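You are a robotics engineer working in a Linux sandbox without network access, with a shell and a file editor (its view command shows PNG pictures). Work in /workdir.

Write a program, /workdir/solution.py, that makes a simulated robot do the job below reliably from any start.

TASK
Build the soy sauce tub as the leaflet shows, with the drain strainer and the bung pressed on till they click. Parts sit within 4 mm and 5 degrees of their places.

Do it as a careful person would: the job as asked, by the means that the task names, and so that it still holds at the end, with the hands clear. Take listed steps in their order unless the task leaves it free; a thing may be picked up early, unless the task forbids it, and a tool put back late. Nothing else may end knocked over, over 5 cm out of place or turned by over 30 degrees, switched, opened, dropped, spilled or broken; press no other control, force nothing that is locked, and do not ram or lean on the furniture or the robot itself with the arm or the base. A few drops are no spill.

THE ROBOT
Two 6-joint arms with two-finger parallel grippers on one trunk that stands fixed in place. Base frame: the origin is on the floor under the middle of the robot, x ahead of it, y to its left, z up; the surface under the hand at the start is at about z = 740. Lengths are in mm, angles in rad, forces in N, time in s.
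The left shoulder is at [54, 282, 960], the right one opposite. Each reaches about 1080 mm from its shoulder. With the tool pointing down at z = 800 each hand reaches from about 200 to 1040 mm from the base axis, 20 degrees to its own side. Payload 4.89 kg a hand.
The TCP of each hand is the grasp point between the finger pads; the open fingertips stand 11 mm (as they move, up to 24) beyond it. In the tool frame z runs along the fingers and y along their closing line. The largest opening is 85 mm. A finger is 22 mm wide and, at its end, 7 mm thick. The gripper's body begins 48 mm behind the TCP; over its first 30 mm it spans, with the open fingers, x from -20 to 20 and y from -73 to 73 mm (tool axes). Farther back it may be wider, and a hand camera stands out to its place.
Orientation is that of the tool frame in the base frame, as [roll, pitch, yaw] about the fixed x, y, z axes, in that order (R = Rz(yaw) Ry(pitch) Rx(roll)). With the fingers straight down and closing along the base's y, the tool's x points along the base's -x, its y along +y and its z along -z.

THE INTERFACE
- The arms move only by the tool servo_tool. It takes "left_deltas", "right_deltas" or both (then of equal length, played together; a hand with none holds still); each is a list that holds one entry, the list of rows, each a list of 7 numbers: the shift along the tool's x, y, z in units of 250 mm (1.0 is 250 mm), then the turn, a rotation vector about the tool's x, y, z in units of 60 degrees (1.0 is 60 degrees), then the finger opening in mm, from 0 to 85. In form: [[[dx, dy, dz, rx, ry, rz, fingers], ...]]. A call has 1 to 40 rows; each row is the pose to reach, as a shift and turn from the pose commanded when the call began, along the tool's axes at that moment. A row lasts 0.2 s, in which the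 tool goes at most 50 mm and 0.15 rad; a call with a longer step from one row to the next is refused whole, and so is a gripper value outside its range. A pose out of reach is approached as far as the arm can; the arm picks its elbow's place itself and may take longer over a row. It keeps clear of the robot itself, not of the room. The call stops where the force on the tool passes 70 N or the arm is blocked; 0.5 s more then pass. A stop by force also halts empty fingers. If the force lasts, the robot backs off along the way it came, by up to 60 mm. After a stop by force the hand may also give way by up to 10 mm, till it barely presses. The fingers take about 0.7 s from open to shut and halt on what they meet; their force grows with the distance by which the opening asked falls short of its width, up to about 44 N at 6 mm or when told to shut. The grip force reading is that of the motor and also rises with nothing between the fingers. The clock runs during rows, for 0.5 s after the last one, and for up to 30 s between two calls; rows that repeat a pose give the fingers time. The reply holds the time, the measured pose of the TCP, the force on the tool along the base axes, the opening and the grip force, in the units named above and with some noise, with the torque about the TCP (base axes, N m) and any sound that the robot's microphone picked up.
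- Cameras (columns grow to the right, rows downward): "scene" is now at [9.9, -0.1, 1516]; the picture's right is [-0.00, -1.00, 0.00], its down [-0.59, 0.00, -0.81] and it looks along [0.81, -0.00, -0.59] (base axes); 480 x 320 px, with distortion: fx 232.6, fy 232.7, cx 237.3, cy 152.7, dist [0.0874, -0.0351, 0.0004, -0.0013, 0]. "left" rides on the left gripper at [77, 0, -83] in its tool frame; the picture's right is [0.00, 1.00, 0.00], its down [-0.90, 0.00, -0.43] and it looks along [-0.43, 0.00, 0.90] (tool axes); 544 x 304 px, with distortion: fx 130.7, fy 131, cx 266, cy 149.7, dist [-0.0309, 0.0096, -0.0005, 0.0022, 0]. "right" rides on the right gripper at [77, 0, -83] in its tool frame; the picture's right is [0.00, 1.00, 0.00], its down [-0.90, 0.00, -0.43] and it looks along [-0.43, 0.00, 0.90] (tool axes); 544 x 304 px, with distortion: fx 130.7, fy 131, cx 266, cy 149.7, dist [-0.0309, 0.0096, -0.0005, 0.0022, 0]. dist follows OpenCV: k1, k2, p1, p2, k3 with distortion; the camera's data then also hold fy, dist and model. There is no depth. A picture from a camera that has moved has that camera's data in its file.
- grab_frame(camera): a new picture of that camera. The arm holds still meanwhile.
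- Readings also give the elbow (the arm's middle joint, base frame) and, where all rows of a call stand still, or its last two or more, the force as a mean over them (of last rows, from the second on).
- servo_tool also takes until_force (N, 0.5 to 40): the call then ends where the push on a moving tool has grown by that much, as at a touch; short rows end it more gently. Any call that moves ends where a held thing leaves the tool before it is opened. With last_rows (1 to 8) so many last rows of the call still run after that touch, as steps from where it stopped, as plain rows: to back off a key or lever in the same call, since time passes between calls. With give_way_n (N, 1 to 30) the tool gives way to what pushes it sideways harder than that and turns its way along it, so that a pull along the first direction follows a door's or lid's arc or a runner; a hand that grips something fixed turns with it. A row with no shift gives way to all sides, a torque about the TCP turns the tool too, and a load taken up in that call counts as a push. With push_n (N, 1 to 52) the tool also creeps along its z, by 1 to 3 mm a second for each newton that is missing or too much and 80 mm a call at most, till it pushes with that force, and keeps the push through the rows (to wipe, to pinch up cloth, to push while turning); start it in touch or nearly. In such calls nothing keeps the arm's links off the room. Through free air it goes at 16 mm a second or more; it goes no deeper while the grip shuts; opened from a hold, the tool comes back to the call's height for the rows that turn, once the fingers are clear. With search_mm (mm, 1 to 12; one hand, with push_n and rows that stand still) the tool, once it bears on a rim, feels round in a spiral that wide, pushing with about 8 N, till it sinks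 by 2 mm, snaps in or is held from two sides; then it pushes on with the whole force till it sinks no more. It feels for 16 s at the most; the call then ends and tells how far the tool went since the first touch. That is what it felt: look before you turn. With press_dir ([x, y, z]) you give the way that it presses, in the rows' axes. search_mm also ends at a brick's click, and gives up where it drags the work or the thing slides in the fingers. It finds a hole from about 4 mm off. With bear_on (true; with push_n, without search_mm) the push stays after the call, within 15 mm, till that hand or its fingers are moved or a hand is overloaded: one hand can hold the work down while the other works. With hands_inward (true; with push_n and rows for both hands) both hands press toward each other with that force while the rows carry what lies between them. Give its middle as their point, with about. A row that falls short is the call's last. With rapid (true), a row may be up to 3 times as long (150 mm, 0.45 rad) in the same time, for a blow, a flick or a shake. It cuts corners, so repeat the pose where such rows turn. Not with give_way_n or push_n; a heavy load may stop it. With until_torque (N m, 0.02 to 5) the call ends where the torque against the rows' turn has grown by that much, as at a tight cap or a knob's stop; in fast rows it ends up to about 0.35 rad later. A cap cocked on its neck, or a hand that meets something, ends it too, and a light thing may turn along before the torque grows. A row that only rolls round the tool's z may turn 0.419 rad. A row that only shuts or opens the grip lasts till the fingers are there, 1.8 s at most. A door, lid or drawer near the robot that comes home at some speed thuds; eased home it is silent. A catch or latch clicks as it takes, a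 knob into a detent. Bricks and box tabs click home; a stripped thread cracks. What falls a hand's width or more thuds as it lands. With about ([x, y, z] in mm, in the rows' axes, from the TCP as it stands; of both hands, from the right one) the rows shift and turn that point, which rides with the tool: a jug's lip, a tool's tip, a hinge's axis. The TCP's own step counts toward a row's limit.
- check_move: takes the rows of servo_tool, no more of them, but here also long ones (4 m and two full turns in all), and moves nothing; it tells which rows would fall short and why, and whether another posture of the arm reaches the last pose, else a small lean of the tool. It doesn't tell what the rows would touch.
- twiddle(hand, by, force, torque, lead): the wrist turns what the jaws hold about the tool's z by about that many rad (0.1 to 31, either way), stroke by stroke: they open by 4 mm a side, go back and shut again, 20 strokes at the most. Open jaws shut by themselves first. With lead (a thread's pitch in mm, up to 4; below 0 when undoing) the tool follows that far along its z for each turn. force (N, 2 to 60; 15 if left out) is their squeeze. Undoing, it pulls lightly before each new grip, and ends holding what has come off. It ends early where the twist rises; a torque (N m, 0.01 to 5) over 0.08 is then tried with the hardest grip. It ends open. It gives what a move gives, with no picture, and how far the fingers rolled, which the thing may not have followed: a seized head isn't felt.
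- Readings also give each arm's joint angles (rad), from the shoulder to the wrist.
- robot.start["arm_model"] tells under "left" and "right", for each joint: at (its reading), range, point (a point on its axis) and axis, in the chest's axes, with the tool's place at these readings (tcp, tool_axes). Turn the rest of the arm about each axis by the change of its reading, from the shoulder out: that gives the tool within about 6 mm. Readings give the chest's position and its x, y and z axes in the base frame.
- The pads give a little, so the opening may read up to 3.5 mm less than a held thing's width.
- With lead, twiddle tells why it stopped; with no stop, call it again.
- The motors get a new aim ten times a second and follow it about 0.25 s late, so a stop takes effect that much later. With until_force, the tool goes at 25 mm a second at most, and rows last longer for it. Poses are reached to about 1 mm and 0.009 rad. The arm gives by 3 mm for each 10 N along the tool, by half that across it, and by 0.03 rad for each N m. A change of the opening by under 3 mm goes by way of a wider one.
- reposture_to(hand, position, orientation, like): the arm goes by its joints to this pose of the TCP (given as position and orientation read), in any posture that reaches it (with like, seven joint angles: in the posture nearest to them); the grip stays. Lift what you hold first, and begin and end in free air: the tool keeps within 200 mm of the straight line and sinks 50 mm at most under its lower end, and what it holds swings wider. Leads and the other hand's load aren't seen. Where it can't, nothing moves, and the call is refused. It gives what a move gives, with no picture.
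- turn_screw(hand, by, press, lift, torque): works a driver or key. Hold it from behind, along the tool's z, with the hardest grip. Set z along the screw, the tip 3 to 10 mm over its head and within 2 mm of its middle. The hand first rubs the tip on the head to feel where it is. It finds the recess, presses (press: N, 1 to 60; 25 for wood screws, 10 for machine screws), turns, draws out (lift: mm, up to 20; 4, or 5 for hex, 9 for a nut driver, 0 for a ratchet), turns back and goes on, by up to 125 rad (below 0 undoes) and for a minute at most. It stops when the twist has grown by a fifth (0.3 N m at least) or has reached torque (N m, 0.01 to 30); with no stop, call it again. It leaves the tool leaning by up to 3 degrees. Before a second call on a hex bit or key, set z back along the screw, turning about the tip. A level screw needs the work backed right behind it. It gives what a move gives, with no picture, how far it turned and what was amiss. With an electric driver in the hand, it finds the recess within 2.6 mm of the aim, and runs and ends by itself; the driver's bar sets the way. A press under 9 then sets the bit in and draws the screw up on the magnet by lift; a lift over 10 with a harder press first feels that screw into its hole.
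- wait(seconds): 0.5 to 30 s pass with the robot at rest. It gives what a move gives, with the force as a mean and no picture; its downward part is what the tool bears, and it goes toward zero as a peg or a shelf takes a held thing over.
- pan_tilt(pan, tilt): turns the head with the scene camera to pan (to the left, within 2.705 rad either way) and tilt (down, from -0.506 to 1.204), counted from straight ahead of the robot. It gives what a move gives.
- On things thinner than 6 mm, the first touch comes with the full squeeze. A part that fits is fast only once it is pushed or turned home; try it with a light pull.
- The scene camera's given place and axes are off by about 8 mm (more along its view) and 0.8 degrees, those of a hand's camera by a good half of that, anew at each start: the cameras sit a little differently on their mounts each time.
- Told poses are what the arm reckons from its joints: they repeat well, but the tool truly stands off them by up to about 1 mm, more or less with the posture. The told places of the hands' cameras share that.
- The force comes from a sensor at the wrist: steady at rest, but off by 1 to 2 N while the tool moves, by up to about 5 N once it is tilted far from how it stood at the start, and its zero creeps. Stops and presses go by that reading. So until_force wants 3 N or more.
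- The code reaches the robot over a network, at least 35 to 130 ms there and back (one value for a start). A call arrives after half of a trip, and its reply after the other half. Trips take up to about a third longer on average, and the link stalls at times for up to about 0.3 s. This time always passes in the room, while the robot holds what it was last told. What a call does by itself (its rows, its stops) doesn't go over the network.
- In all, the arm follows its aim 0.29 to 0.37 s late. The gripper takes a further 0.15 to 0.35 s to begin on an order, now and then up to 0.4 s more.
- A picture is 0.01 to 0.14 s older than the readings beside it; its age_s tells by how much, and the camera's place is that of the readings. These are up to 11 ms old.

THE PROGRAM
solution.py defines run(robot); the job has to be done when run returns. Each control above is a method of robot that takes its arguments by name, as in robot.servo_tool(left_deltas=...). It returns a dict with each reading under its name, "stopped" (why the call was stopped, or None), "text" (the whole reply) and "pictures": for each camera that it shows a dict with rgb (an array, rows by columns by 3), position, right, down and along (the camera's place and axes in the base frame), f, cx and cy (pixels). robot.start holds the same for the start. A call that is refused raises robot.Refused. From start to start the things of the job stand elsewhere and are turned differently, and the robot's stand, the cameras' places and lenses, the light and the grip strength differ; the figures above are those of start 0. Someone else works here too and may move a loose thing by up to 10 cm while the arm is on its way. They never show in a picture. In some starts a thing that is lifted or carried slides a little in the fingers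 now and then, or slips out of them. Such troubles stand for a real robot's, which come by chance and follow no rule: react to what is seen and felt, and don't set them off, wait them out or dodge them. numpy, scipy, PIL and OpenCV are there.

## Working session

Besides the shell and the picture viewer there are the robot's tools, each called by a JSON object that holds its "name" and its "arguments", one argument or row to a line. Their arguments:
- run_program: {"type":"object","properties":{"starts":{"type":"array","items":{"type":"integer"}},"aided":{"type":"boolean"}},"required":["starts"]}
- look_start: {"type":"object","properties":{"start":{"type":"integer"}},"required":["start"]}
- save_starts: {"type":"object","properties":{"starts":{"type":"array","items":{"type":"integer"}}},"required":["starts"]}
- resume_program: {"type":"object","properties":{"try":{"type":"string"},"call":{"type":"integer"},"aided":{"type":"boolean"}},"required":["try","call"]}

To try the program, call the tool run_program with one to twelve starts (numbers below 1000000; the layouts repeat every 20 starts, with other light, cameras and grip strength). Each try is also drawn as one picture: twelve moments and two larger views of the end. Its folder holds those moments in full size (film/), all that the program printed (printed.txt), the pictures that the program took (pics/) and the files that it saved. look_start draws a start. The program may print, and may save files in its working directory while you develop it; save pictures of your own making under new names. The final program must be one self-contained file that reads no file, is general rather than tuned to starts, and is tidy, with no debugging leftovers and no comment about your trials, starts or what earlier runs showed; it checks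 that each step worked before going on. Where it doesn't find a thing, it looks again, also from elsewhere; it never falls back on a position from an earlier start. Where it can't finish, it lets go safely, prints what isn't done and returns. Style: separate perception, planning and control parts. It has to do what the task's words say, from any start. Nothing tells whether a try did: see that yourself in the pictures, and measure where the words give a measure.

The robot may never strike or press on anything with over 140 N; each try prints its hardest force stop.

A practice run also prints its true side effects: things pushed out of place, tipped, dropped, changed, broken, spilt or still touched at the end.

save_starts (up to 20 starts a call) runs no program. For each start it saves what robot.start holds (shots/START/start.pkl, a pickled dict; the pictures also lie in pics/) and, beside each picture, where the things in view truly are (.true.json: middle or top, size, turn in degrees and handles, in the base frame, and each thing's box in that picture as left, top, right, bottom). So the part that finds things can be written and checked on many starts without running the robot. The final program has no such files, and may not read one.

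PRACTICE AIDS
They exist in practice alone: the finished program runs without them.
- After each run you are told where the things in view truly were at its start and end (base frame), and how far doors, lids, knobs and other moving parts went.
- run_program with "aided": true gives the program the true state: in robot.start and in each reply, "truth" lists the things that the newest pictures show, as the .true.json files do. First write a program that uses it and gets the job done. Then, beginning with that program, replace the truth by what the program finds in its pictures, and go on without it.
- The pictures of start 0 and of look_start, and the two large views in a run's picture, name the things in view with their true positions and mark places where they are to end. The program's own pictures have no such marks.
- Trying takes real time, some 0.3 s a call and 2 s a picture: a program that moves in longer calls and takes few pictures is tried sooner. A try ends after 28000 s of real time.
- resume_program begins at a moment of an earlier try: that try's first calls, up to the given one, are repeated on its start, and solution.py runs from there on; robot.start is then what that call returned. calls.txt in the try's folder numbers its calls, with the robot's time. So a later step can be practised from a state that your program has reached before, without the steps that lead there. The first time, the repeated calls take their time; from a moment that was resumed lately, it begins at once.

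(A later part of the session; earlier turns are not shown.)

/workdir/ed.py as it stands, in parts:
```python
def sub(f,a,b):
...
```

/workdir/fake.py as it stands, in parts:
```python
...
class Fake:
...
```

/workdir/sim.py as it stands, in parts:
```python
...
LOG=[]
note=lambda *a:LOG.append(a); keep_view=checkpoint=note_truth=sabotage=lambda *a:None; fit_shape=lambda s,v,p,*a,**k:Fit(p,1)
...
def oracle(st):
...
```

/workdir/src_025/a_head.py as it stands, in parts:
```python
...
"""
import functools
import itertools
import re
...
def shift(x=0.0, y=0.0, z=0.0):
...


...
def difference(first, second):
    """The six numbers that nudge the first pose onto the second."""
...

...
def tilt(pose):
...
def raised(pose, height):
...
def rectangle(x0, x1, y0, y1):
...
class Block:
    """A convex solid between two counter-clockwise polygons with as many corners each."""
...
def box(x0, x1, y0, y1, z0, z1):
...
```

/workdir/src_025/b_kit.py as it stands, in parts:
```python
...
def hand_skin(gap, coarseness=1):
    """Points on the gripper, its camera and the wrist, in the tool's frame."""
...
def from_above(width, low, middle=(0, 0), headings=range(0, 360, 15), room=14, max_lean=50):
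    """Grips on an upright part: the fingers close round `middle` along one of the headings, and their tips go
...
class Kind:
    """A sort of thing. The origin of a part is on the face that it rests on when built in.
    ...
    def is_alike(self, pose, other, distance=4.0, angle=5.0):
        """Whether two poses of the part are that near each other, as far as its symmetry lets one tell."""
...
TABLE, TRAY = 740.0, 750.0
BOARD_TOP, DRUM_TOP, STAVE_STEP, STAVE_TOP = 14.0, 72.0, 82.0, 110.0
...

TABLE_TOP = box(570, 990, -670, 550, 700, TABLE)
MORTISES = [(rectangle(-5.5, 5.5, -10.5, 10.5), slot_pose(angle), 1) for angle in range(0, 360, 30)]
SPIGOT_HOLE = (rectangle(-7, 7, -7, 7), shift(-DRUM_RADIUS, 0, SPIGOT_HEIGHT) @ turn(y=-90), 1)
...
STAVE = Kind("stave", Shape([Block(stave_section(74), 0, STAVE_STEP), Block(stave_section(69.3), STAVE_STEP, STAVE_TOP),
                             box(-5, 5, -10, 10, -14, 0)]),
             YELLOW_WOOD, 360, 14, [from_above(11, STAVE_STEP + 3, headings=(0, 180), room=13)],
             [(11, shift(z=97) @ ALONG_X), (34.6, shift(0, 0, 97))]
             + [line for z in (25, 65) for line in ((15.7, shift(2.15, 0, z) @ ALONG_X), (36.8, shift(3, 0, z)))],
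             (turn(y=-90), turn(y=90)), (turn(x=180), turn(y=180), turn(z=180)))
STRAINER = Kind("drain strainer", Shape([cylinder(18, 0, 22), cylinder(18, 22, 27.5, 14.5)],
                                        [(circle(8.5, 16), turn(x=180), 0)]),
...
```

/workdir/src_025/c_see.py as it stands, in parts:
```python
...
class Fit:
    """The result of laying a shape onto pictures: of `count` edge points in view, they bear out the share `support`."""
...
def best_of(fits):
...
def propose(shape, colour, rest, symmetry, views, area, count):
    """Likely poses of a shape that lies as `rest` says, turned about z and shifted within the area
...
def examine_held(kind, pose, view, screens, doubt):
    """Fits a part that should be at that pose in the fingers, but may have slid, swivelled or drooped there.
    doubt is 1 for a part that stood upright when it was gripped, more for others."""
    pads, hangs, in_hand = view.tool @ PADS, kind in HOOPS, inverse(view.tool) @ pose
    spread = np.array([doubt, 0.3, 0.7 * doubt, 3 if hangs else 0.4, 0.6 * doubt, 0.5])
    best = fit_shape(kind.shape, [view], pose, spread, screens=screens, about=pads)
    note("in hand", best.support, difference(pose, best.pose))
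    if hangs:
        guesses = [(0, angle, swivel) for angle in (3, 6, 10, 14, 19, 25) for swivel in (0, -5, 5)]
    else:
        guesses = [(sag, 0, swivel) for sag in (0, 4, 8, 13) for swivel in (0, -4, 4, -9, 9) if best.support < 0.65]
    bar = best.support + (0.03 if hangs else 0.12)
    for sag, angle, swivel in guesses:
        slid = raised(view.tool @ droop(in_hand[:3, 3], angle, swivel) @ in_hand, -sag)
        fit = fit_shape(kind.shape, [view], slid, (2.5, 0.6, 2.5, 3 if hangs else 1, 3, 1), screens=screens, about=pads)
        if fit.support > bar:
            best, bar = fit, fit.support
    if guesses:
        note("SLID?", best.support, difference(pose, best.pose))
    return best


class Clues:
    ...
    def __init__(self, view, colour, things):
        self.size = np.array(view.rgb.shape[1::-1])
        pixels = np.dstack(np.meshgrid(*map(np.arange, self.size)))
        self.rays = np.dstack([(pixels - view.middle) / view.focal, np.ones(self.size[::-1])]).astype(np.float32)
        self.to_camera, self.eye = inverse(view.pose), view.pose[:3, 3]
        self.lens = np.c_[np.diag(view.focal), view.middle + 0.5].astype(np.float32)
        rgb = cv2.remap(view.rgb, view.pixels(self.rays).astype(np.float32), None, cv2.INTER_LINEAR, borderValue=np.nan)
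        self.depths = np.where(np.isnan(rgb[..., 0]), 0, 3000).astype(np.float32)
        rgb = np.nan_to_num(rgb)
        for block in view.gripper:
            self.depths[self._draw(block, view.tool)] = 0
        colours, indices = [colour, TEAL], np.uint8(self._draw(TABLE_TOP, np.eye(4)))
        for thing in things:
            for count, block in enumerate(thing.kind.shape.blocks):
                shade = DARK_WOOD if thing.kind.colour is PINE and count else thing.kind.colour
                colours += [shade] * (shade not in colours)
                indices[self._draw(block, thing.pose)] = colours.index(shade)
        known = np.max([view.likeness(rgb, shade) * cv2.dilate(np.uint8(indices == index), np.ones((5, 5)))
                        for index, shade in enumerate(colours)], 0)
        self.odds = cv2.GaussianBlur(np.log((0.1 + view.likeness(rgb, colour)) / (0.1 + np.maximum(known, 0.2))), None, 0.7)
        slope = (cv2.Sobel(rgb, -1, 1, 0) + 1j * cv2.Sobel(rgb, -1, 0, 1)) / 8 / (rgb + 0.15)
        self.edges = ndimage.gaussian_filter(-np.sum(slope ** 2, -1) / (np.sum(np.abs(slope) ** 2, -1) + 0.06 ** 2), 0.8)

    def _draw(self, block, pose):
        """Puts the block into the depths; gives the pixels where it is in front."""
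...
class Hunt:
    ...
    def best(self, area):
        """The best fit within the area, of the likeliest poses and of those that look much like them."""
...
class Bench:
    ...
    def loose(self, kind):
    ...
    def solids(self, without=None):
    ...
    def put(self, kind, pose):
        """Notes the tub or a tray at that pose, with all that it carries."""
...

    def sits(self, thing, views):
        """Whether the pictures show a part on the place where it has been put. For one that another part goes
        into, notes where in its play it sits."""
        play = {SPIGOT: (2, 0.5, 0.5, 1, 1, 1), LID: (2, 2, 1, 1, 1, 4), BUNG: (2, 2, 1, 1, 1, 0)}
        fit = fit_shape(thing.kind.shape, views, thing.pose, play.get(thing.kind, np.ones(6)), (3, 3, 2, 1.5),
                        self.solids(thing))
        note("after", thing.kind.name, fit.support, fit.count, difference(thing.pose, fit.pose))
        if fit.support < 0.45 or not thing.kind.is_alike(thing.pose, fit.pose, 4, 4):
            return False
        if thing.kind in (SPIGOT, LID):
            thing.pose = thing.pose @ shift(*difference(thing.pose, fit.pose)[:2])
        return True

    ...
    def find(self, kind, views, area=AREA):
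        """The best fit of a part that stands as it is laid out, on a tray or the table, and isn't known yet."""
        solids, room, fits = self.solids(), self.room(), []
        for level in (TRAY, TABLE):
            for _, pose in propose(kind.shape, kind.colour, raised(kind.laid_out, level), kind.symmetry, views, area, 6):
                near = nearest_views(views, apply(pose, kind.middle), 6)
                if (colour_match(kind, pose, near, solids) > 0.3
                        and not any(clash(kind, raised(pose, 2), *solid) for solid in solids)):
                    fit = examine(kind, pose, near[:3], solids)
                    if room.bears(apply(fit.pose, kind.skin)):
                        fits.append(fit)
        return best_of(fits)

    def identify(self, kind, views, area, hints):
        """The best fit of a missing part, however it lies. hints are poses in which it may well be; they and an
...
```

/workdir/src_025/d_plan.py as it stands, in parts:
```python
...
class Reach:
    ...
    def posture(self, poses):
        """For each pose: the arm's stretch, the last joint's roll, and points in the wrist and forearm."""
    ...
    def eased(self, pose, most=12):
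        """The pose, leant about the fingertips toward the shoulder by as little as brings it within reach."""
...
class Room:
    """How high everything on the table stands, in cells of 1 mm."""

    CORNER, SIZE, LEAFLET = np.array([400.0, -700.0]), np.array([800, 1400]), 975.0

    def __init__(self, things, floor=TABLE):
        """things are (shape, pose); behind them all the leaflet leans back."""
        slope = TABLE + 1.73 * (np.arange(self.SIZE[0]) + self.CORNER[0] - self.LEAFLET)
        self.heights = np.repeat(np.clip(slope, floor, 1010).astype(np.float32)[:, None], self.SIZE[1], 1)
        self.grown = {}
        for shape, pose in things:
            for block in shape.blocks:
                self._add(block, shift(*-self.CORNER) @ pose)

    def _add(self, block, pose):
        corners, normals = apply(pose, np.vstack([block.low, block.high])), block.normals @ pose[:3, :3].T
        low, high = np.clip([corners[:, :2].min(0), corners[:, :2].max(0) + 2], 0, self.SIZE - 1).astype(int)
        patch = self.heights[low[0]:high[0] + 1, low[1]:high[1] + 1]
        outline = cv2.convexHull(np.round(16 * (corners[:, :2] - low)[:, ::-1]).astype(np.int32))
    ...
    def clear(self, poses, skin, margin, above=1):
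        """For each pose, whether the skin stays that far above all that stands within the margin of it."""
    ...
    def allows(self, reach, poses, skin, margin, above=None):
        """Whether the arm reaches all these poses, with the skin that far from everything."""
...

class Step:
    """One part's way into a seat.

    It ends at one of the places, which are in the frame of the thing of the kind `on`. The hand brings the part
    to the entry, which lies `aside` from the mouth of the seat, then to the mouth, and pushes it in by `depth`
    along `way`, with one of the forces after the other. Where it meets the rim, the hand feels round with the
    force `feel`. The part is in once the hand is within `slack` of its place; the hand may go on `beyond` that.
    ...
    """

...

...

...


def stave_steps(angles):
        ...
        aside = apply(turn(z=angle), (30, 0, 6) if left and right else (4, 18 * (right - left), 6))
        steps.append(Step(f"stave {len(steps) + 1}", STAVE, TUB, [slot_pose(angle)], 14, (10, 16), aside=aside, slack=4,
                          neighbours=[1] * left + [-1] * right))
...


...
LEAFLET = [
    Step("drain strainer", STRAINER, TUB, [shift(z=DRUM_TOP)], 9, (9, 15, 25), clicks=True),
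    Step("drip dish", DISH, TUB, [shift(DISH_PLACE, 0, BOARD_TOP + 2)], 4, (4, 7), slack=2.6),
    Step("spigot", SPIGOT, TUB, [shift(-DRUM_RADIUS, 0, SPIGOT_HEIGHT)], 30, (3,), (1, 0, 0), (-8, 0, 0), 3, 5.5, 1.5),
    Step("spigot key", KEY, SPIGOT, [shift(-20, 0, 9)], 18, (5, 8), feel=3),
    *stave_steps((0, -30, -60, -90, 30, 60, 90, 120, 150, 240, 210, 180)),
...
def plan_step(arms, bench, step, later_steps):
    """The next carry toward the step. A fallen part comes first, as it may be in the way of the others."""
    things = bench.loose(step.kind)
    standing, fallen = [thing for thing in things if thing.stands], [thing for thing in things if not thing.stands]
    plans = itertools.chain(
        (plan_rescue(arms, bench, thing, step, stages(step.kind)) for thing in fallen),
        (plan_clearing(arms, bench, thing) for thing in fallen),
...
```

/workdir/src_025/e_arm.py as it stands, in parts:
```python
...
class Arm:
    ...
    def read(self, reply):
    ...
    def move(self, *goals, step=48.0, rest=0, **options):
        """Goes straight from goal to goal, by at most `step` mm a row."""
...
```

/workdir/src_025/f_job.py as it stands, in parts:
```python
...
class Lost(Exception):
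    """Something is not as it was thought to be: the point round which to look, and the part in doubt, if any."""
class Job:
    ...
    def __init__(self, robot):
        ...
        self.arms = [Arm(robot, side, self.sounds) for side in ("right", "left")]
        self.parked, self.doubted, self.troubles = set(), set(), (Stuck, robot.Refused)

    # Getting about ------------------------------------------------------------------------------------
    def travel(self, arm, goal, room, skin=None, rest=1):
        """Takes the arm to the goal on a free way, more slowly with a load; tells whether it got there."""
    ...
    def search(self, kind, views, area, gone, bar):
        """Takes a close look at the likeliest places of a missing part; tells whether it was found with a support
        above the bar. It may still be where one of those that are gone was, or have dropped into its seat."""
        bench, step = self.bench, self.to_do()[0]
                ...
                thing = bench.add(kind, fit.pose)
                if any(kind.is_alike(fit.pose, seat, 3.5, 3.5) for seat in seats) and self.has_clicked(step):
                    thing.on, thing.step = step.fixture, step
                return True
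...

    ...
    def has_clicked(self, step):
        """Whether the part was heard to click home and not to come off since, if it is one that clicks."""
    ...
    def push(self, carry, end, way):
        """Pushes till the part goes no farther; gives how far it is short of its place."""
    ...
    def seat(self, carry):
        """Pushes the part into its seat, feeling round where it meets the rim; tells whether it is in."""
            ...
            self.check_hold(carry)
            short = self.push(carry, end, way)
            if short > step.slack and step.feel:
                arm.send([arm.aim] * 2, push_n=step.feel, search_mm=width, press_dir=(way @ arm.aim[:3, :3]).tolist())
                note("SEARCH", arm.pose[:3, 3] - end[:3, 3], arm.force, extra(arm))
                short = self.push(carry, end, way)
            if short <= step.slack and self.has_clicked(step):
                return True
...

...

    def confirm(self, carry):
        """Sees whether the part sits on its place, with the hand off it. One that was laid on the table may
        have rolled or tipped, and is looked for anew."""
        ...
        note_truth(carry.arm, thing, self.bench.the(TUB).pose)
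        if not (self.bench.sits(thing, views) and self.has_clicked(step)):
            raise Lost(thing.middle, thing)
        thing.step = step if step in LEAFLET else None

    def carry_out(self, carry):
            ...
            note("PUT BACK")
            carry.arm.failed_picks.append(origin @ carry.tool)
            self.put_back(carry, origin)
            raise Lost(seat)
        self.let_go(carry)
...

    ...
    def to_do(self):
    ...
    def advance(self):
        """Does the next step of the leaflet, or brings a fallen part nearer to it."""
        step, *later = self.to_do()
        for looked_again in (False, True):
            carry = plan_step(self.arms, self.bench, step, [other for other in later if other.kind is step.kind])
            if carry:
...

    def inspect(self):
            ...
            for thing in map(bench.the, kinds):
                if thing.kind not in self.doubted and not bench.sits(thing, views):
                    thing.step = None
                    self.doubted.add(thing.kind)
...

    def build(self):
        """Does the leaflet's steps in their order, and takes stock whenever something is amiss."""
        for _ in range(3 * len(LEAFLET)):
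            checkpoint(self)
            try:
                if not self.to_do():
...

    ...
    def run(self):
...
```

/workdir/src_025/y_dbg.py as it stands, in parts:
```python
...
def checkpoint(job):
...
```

View /workdir/v/a.png

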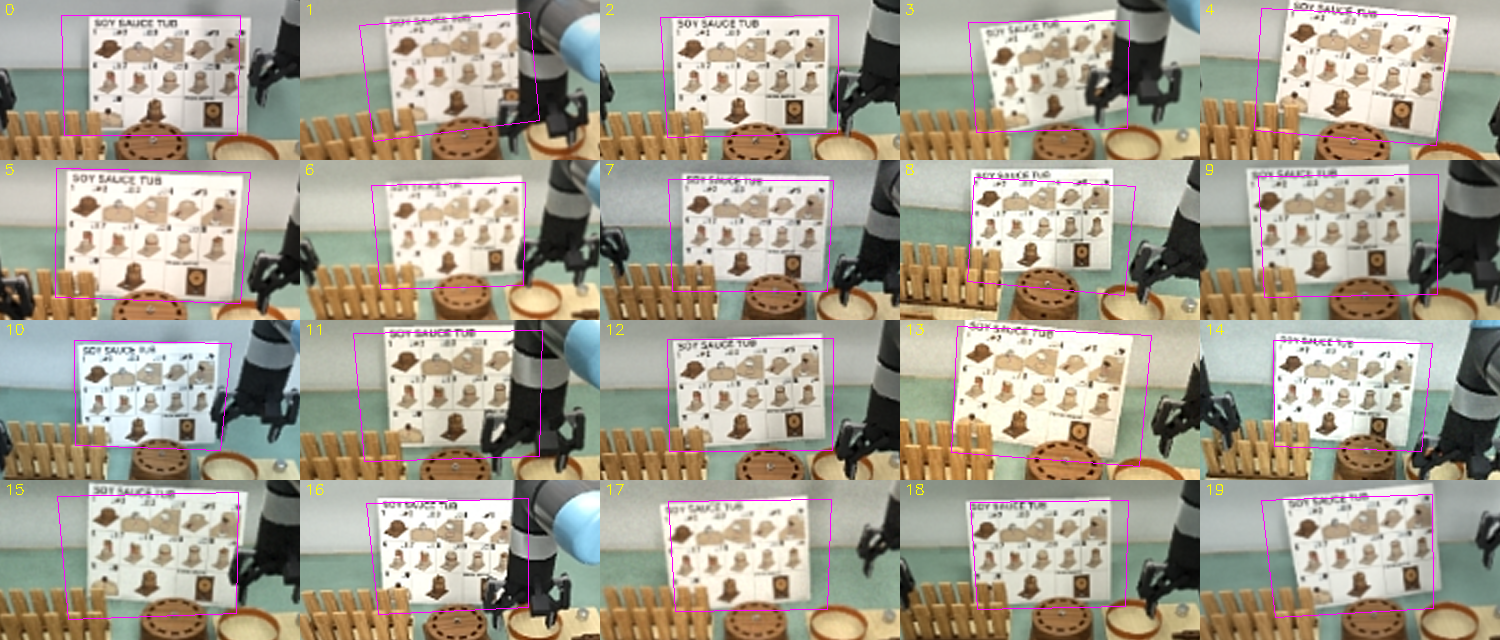

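```bash
cd /workdir; python - <<'E'
from ed import sub
# E: the table behind the trays
sub('b_kit.py','TABLE_TOP = box(570, 990, -670, 550, 700, TABLE)\n',
 'TABLE_TOP = box(570, 1330, -670, 550, 700, TABLE)\nLEAFLET_SPACE = Block(rectangle(975, 1250, -285, 240), TABLE, 1010, rectangle(1131, 1250, -285, 240))\n')
sub('c_see.py','''np.uint8(self._draw(TABLE_TOP, np.eye(4)))
''','''np.uint8(self._draw(TABLE_TOP, np.eye(4)))
        indices[self._draw(LEAFLET_SPACE, np.eye(4))] = 0
''')
sub('d_plan.py','''    CORNER, SIZE, LEAFLET = np.array([400.0, -700.0]), np.array([800, 1400]), 975.0

    def __init__(self, things, floor=TABLE):
        """things are (shape, pose); behind them all the leaflet leans back."""
        slope = TABLE + 1.73 * (np.arange(self.SIZE[0]) + self.CORNER[0] - self.LEAFLET)
        self.heights = np.repeat(np.clip(slope, floor, 1010).astype(np.float32)[:, None], self.SIZE[1], 1)
        self.grown = {}
''','''    CORNER, SIZE = np.array([400.0, -700.0]), np.array([800, 1400])

    def __init__(self, things, floor=TABLE):
        """things are (shape, pose); behind them all the leaflet leans back."""
        self.heights, self.grown = np.full(self.SIZE, floor, np.float32), {}
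        self._add(LEAFLET_SPACE, shift(*-self.CORNER))
''')
# A: no wide guesses for staves
sub('c_see.py','''    doubt is 1 for a part that stood upright when it was gripped, more for others."""''',
 '''    doubt is 1 for a part that stood upright when it was gripped, more for others. A stave is sought only close
    by, since its long edges fit those of the others just as well."""''')
sub('c_see.py','''        guesses = [(sag, 0, swivel) for sag in (0, 4, 8, 13) for swivel in (0, -4, 4, -9, 9) if best.support < 0.65]
''','''        guesses = [(sag, 0, swivel) for sag in (0, 4, 8, 13) for swivel in (0, -4, 4, -9, 9)
                   if best.support < 0.65 and kind is not STAVE]
''')
# F: ranking
sub('c_see.py','''        solids, room, fits = self.solids(), self.room(), []
        for level in (TRAY, TABLE):
            for _, pose in propose(kind.shape, kind.colour, raised(kind.laid_out, level), kind.symmetry, views, area, 6):
''','''        solids, room, merits = self.solids(), self.room(), {Fit(None, 0.0): 0.0}
        for level in (TRAY, TABLE):
            for score, pose in propose(kind.shape, kind.colour, raised(kind.laid_out, level), kind.symmetry, views, area, 6):
''')
sub('c_see.py','''                        fits.append(fit)
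        return best_of(fits)

    def identify''','''                        merits[fit] = fit.support + score / 4
        return max(merits, key=merits.get)

    def identify''')
# G: lenient last look
sub('c_see.py','''    def sits(self, thing, views):
        """Whether the pictures show a part on the place where it has been put. For one that another part goes
        into, notes where in its play it sits."""''','''    def sits(self, thing, views, tolerance=4, bar=0.45):
        """Whether the pictures show a part on the place where it has been put, with a support above the bar.
        For one that another part goes into, notes where in its play it sits."""''')
sub('c_see.py','if fit.support < 0.45 or not thing.kind.is_alike(thing.pose, fit.pose, 4, 4):','if fit.support < bar or not thing.kind.is_alike(thing.pose, fit.pose, tolerance, tolerance):')
sub('f_job.py','not bench.sits(thing, views):\n                    thing.step = None','not bench.sits(thing, views, 7, 0.38):\n                    thing.step = None')
# D: strays first; a stave is never taken as seated from pictures alone
sub('d_plan.py','''    """The next carry toward the step. A fallen part comes first, as it may be in the way of the others."""
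    things = bench.loose(step.kind)
    standing, fallen = [thing for thing in things if thing.stands], [thing for thing in things if not thing.stands]
''','''    """The next carry toward the step. A fallen part comes first, as it may be in the way of the others."""
    things = bench.loose(step.kind)
    standing = [thing for thing in things if (thing.racked if step.kind is STAVE else thing.stands)]
    fallen = [thing for thing in things if thing not in standing]
''')
sub('f_job.py','''        above the bar. It may still be where one of those that are gone was, or have dropped into its seat."""''',
'''        above the bar. It may still be where one of those that are gone was, or have dropped into its seat. A stave
        is set in anew even then, since the gap between two others looks much like one."""''')
sub('f_job.py','''                if any(kind.is_alike(fit.pose, seat, 3.5, 3.5) for seat in seats) and self.has_clicked(step):
''','''                seated = any(kind.is_alike(fit.pose, seat, 3.5, 3.5) for seat in seats)
                if seated and self.has_clicked(step) and kind is not STAVE:
''')
# B: rim as a height reference
sub('d_plan.py','14, (10, 16), aside=aside','14, (10, 14), aside=aside')
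sub('f_job.py','''            short = self.push(carry, end, way)
            if short > step.slack and step.feel:
''','''            short = self.push(carry, end, way)
            if step.kind is STAVE and short > 0.6 * step.depth:
                # It stands on the rim, which tells how far it has slid in the fingers.
                carry.tool, end = raised(carry.tool, short - step.depth), raised(end, short - step.depth)
            if short > step.slack and step.feel:
''')
# C: feel the top
sub('b_kit.py','''STRAINER = Kind("drain strainer"''','''ON_STAVE = from_above(0, STAVE_TOP, headings=(0, 180)).tools
STRAINER = Kind("drain strainer"''')
sub('d_plan.py','''class Step:
''','''def plan_touch(arm, room, stave):
    """The pose, as like the arm's own as can be, in which its shut fingertips stand on the stave's top."""
    poses = sorted(stave.pose @ ON_STAVE, key=lambda pose: np.linalg.norm(difference(arm.aim, pose)[3:]))
    return next((pose for pose in poses if room.allows(arm.reach, [raised(pose, 4), raised(pose, 15)], hand_skin(0), 1)), None)


class Step:
''')
sub('f_job.py','''    def confirm(self, carry):
''','''    def feels_seated(self, arm, stave):
        """Presses on a stave's top with the shut fingers; tells whether it is as high as that of a seated one.
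        Where the hand can't get there, the stave has the benefit of the doubt."""
        room, opening = self.bench.room(), arm.opening
        touch, arm.opening = plan_touch(arm, room, stave), 0
        if touch is None or not self.travel(arm, raised(touch, 15), room, rest=0):
            note("NO TOUCH")
            arm.opening = opening
            return True
        arm.move(raised(touch, -9), step=5, rest=1, until_force=6)
        height, arm.opening = arm.pose[2, 3] - touch[2, 3], opening
        note("touch", height, arm.force, arm.gap)
        arm.move(raised(arm.aim, 15 - min(height, 0)), step=15)
        return -5 < height < 4

    def confirm(self, carry):
''')
sub('f_job.py','''        if not (self.bench.sits(thing, views) and self.has_clicked(step)):
            raise Lost(thing.middle, thing)
''','''        if not (self.bench.sits(thing, views) and self.has_clicked(step)
                and (thing.kind is not STAVE or step not in LEAFLET or self.feels_seated(carry.arm, thing))):
            raise Lost(thing.middle, thing)
''')
# H: bounded effort
sub('a_head.py','import functools\n','import collections\nimport functools\n')
sub('f_job.py','''        self.parked, self.doubted, self.troubles = set(), set(), (Stuck, robot.Refused)
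''','''        self.parked, self.doubted, self.efforts = set(), set(), collections.Counter()
        self.troubles = Stuck, robot.Refused
''')
sub('f_job.py','''            carry.arm.failed_picks.append(origin @ carry.tool)
            self.put_back''','''            carry.arm.failed_picks.append(origin @ carry.tool)
            self.efforts[step] += 2
            self.put_back''')
sub('f_job.py','''        step, *later = self.to_do()
        for looked_again''','''        step, *later = self.to_do()
        self.efforts[step] += 1
        for looked_again''')
sub('f_job.py','''        for _ in range(3 * len(LEAFLET)):
            checkpoint(self)
''','''        while max(self.efforts.values(), default=0) < 9 and sum(self.efforts.values()) < 2.2 * len(LEAFLET):
            checkpoint(self)
''')
E
./build.sh; cat sim.py; cat fake.py | head -70
```

```text
2153 solution.py
"""planning check with a kinematic robot and true positions"""
import os,sys,time,json; sys.path.insert(0,'/workdir'); from fake import Fake
import glob
for f in sorted(glob.glob('/workdir/src/[a-z]_*.py')): exec(compile(open(f).read(),f,'exec'))
LOG=[]
note=lambda *a:LOG.append(a); keep_view=checkpoint=note_truth=sabotage=lambda *a:None; fit_shape=lambda s,v,p,*a,**k:Fit(p,1)
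examine=lambda k,p,*a:Fit(p,1); examine_held=examine; Bench.check=Bench.sits=Job.has_clicked=lambda *a:True; Arm.look=lambda s:None
_pc=plan_step
def plan_step(*a):
    global CUR,SLOW; t=time.time(); CUR=_pc(*a); SLOW=max(SLOW,time.time()-t); return CUR
_sf=Arm.set_fingers
def sf(s,o): _sf(s,o); s.gap=max(o,CUR.grip.width)
Arm.set_fingers=sf; Job.check_hold=lambda *a:None
_seat=Job.seat
def seat(s,c):
    r=_seat(s,c); c.arm.move(c.stations(s.bench)[2]); return r
Job.seat=seat
def oracle(st):
    t=json.load(open(f'/workdir/shots/{st}/pics/000_scene.true.json'))['things'][0]
    tub=upright(*t['centre'][:2],740,t['yaw']+90)@shift(36); tray=upright(788,235,740)
    T=[Thing(TUB,tub),Thing(STAVE_TRAY,tray),Thing(HOOP_TRAY,upright(788,-325,740)),Thing(STRAINER,upright(903.7,-413.3,750)),Thing(DISH,upright(738,135,750)),Thing(SPIGOT,upright(788.3,-381.3,768.2,90)),Thing(KEY,upright(688,-410,768)),
       Thing(BROAD_HOOP,upright(871,-263,750)),Thing(NARROW_HOOP,upright(701,-263,750)),Thing(LID,upright(698.6,294.8,757)),Thing(BUNG,upright(663,165,764))]
    return T+[Thing(STAVE,p,STAVE_TRAY) for p in rack_places(tray)]
if __name__=='__main__':
  for st in map(int,sys.argv[1:]):
    T=oracle(st); tub=T[0].pose
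    def survey(s): s.bench.things=T
    Job.survey=survey; r=Fake(st); LOG.clear(); SLOW=0; t0=time.process_time(); run(r)
    print(st,tub[:2,3],'%.0f'%heading(tub),'sim %.0f cpu %.0f slowest %.1f'%(r.t,time.process_time()-t0,SLOW),' '.join('%s%.0f'%(l[2][0],l[4])+('(%d%d)'%(l[3][0]>860,round((l[3][1]-115)/48)) if 'stave' in l[1] else '') for l in LOG if l[0]=='=='))
"""kinematic stand-in for the robot: checks row limits and counts time"""
import pickle,numpy as np
from scipy.spatial.transform import Rotation as Ro
class Fake:
    class Refused(Exception): pass
    def __init__(s,st):
        s.start=pickle.load(open(f'/workdir/shots/{st}/start.pkl','rb')); s.rep=dict(s.start); s.t=0
    def servo_tool(s,**k):
        for side in ('left','right'):
            if side+'_deltas' not in k: continue
            rows=np.array(k[side+'_deltas'][0]); assert 1<=len(rows)<=40
            P=np.vstack([np.zeros(3),rows[:,:3]*250]); Q=Ro.from_rotvec(np.vstack([np.zeros(3),rows[:,3:6]*np.pi/3]))
            assert np.linalg.norm(np.diff(P,axis=0),axis=1).max()<=50,'step'; assert (Q[:-1].inv()*Q[1:]).magnitude().max()<=.15,('turn',(Q[:-1].inv()*Q[1:]).magnitude().max())
            R=Ro.from_euler('xyz',s.rep[side+'_orientation']); s.rep[side+'_position']=list(s.rep[side+'_position']+R.apply(P[-1])); s.rep[side+'_orientation']=list((R*Q[-1]).as_euler('xyz'))
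            s.rep[side+'_finger_gap']=rows[-1,6]
        s.t+=.2*len(rows)+.6; s.rep['time_s']=s.t; return dict(s.rep)
    def grab_frame(s,camera): return s.start
```

```bash
cd /workdir; python - <<'E'
from ed import sub
sub('f_job.py','''            if step.kind is STAVE and short > 0.6 * step.depth:
                # It stands on the rim, which tells how far it has slid in the fingers.
                carry.tool, end = raised(carry.tool, short - step.depth), raised(end, short - step.depth)
''','''            if step.kind is STAVE and step.on and short > 0.6 * step.depth:
                # It stands on the rim, which tells how far it has slid in the fingers.
                carry.tool, end = raised(carry.tool, short - step.depth), raised(end, short - step.depth)
''')
s=open('sim.py').read()
s=s.replace("Job.seat=seat\n","Job.seat=seat\n_fs=Job.feels_seated\nJob.feels_seated=lambda s,a,t:_fs(s,a,t) or True\nJob.inspect=lambda s:None\n")
s=s.replace("'sim %.0f cpu","'notouch',sum(l[0]=='NO TOUCH' for l in LOG),'sim %.0f cpu")
open('sim.py','w').write(s)
E
./build.sh
(time python sim.py 0 1 2 3 4 5 6 7 8 9 > /tmp/sim_a.txt 2>&1) 2>&1 | grep real & python sim.py 10 11 12 13 14 15 16 17 18 19 > /tmp/sim_b.txt 2>&1; wait; cat /tmp/sim_a.txt /tmp/sim_b.txt | grep -v "is built" | cut -c1-220; rm -f log.txt cp*.pkl
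```

```text
2153 solution.py
real	1m51.948s
0 [871.6 -30.4] 9 notouch 0 sim 495 cpu 11 slowest 0.6 r10 l0 r0 r0 l50(05) r35(00) r40(01) l40(02) l30(11) l25(12) l30(10) l35(13) l0(14) l30(04) l25(03) l10(15) r0 r0 l20 l20
1 [845.  -22.3] -2 notouch 0 sim 491 cpu 11 slowest 0.6 r5 l0 r0 r0 l50(05) r30(00) r40(01) l30(04) l30(11) l25(12) l30(10) l0(13) l0(14) l30(03) l5(02) l0(15) r0 r0 l15 l15
2 [859.9 -33.1] -5 notouch 0 sim 484 cpu 11 slowest 0.6 r10 l0 r0 r0 r50(00) r40(01) l40(02) l25(05) l35(13) l25(12) l30(11) l40(10) l0(14) l15(04) l10(03) l0(15) r0 r0 l25 l20
3 [840.6 -60.6] -9 notouch 0 sim 474 cpu 12 slowest 0.7 r0 l0 r0 r0 r35(00) r40(01) l45(02) l30(05) l30(11) l25(12) l25(13) l5(14) l40(10) l15(04) l25(03) l0(15) r0 r0 l25 l20
4 [868.  -33.3] -2 notouch 0 sim 484 cpu 11 slowest 0.6 r10 l0 r0 r0 r50(00) r40(01) r50(02) l30(05) l30(11) l25(12) l30(10) l30(13) l0(14) l30(04) l30(03) l5(15) r0 r0 l25 l20
5 [849. -32.] 0 notouch 0 sim 493 cpu 11 slowest 0.7 r5 l0 r0 r0 l50(05) r30(00) r40(01) l30(04) l30(11) l30(12) l30(10) l30(13) l0(14) l30(03) l10(02) l5(15) r0 r0 l20 l20
6 [862.6 -46. ] 8 notouch 0 sim 495 cpu 11 slowest 0.6 r5 l0 r0 r0 l50(05) r30(00) r40(01) l40(02) l30(11) l25(12) l30(10) l30(13) l0(14) l25(04) l25(03) l10(15) r0 r0 l20 l20
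7 [873.8 -66.8] -6 notouch 0 sim 480 cpu 11 slowest 0.6 r10 l0 r0 r0 r50(00) r40(01) r50(02) l35(05) l35(13) l30(11) l25(12) l40(10) l25(14) l35(04) l35(03) l15(15) r0 r0 l40 l25
8 [860.9 -37.5] -4 notouch 0 sim 487 cpu 11 slowest 0.6 r10 l0 r0 r0 r50(00) r40(01) l40(02) l30(05) l30(11) l25(12) l30(13) l40(10) l5(14) l30(04) l25(03) l5(15) r0 r0 l25 l20
9 [872.  -67.4] 1 notouch 1 sim 482 cpu 11 slowest 0.6 r5 l0 r0 r0 r50(00) r40(01) r50(02) l40(03) l35(13) l25(12) l30(11) l40(10) l0(14) l30(05) l30(04) l15(15) r0 r0 l35 l25
10 [870.9 -64.5] -4 notouch 0 sim 487 cpu 11 slowest 0.6 r5 l0 r0 r0 r50(00) r40(01) r50(02) l35(05) l35(13) l25(12) l30(11) l40(10) l5(14) l30(04) l25(03) l15(15) r0 r0 l35 l25
11 [843.  -31.3] -2 notouch 0 sim 493 cpu 11 slowest 0.6 r5 l0 r0 r0 l50(05) r30(00) r40(01) l30(04) l30(11) l25(12) l30(10) l0(13) l0(14) l30(03) l5(02) l0(15) r0 r0 l15 l15
12 [826. -73.] 0 notouch 0 sim 491 cpu 11 slowest 0.6 r0 l0 r0 r0 l50(05) r30(00) r40(01) l30(04) l25(12) l30(11) l30(10) l30(13) l0(14) l30(03) l10(02) l5(15) r0 r0 l20 l20
13 [870. -74.] 0 notouch 1 sim 479 cpu 11 slowest 0.6 r5 l0 r0 r0 r50(00) r40(01) r50(02) l40(03) l35(13) l30(11) l40(10) l30(12) l0(14) l30(05) l30(04) l15(15) r0 r0 l35 l25
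14 [873.  -66.9] -3 notouch 0 sim 486 cpu 11 slowest 0.6 r10 l0 r0 r0 r50(00) r40(01) r50(02) l35(05) l35(13) l30(11) l40(10) l30(12) l0(14) l35(04) l25(03) l15(15) r0 r0 l35 l25
15 [872.  -72.3] -2 notouch 1 sim 481 cpu 11 slowest 0.6 r5 l0 r0 r0 r50(00) r40(01) r50(02) l40(03) l35(13) l25(12) l30(11) l40(10) l0(14) l30(05) l30(04) l15(15) r0 r0 l35 l25
16 [834.5 -36.7] 10 notouch 0 sim 492 cpu 11 slowest 0.7 r5 l0 r0 r0 l35(13) r30(00) r40(01) l30(05) l25(12) l30(11) l40(10) l0(02) l0(14) l25(04) l25(03) l0(15) r0 r0 l15 l15
17 [845.  -32.1] 3 notouch 0 sim 492 cpu 11 slowest 0.6 r5 l0 r0 r0 l35(13) r30(00) r40(01) l30(05) l25(12) l30(11) l40(10) l0(02) l0(15) l30(04) l10(03) l0(14) r0 r0 l15 l20
18 [840.8 -55.8] -6 notouch 0 sim 476 cpu 11 slowest 0.6 r0 l0 r0 r0 r40(00) r40(01) l40(02) l30(05) l30(11) l30(12) l25(13) l40(10) l25(14) l15(04) l10(03) l0(15) r0 r0 l25 l20
19 [857.  -58.6] -1 notouch 0 sim 480 cpu 11 slowest 0.6 r5 l0 r0 r0 r50(00) r40(01) r50(02) l35(05) l30(11) l25(12) l30(10) l30(13) l0(14) l30(04) l30(03) l5(15) r0 r0 l25 l25
```

```bash
cd /workdir; cat > /tmp/nt.py <<'E'
import sys; sys.argv=['x']; exec(open('/workdir/sim.py').read().split("if __name__")[0])
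_pt=plan_touch
def plan_touch(arm,room,stave):
    r=_pt(arm,room,stave)
    if r is None:
        P=sorted(stave.pose @ ON_STAVE, key=lambda pose: np.linalg.norm(difference(arm.aim, pose)[3:]))
        print('none',arm.side,stave.pose[:3,3],arm.aim[:3,3],[ (round(180-tilt(p)),arm.reach.posture(np.array([raised(p,15)]))[0].round(),arm.reach.posture(np.array([p]))[1].round()) for p in P[:6]])
    return r
for st in (9,):
    T=oracle(st)
    def survey(s): s.bench.things=T
    Job.survey=survey; r=Fake(st); LOG.clear(); SLOW=0; run(r)
    print([l for l in LOG if l[0] in('NO TOUCH','NO WAY')])
E
python /tmp/nt.py; rm -f log.txt
```

```text
none left [816.  -36.3 812. ] [815.7 -36.2 959.1] [(0, array([810.]), array([97.])), (5, array([810.]), array([98.])), (5, array([811.]), array([95.])), (10, array([810.]), array([100.])), (10, array([812.]), array([94.])), (15, array([810.]), array([101.]))]
The tub is built.
[('NO TOUCH',)]
```

```bash
cd /workdir; python - <<'E'
from ed import sub
sub('d_plan.py','''    poses = sorted(stave.pose @ ON_STAVE, key=lambda pose: np.linalg.norm(difference(arm.aim, pose)[3:]))
''','''    poses = sorted(stave.pose @ ON_STAVE, key=lambda pose: np.linalg.norm(difference(arm.aim, pose)[3:]))
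    poses = (raised(arm.reach.eased(raised(pose, 15), 5), -15) for pose in poses)
''')
E
./build.sh; python sim.py 9 13 15 | grep -v "is built" | cut -c1-60; rm -f log.txt; df -h /workdir | tail -1; du -sh runs
```

```text
2154 solution.py
9 [872.  -67.4] 1 notouch 0 sim 486 cpu 11 slowest 0.6 r5 l0
13 [870. -74.] 0 notouch 0 sim 483 cpu 11 slowest 0.6 r5 l0 
15 [872.  -72.3] -2 notouch 0 sim 485 cpu 12 slowest 0.7 r5 
/dev/vda        252G  5.3G   76G   7% /
3.8G	runs
```

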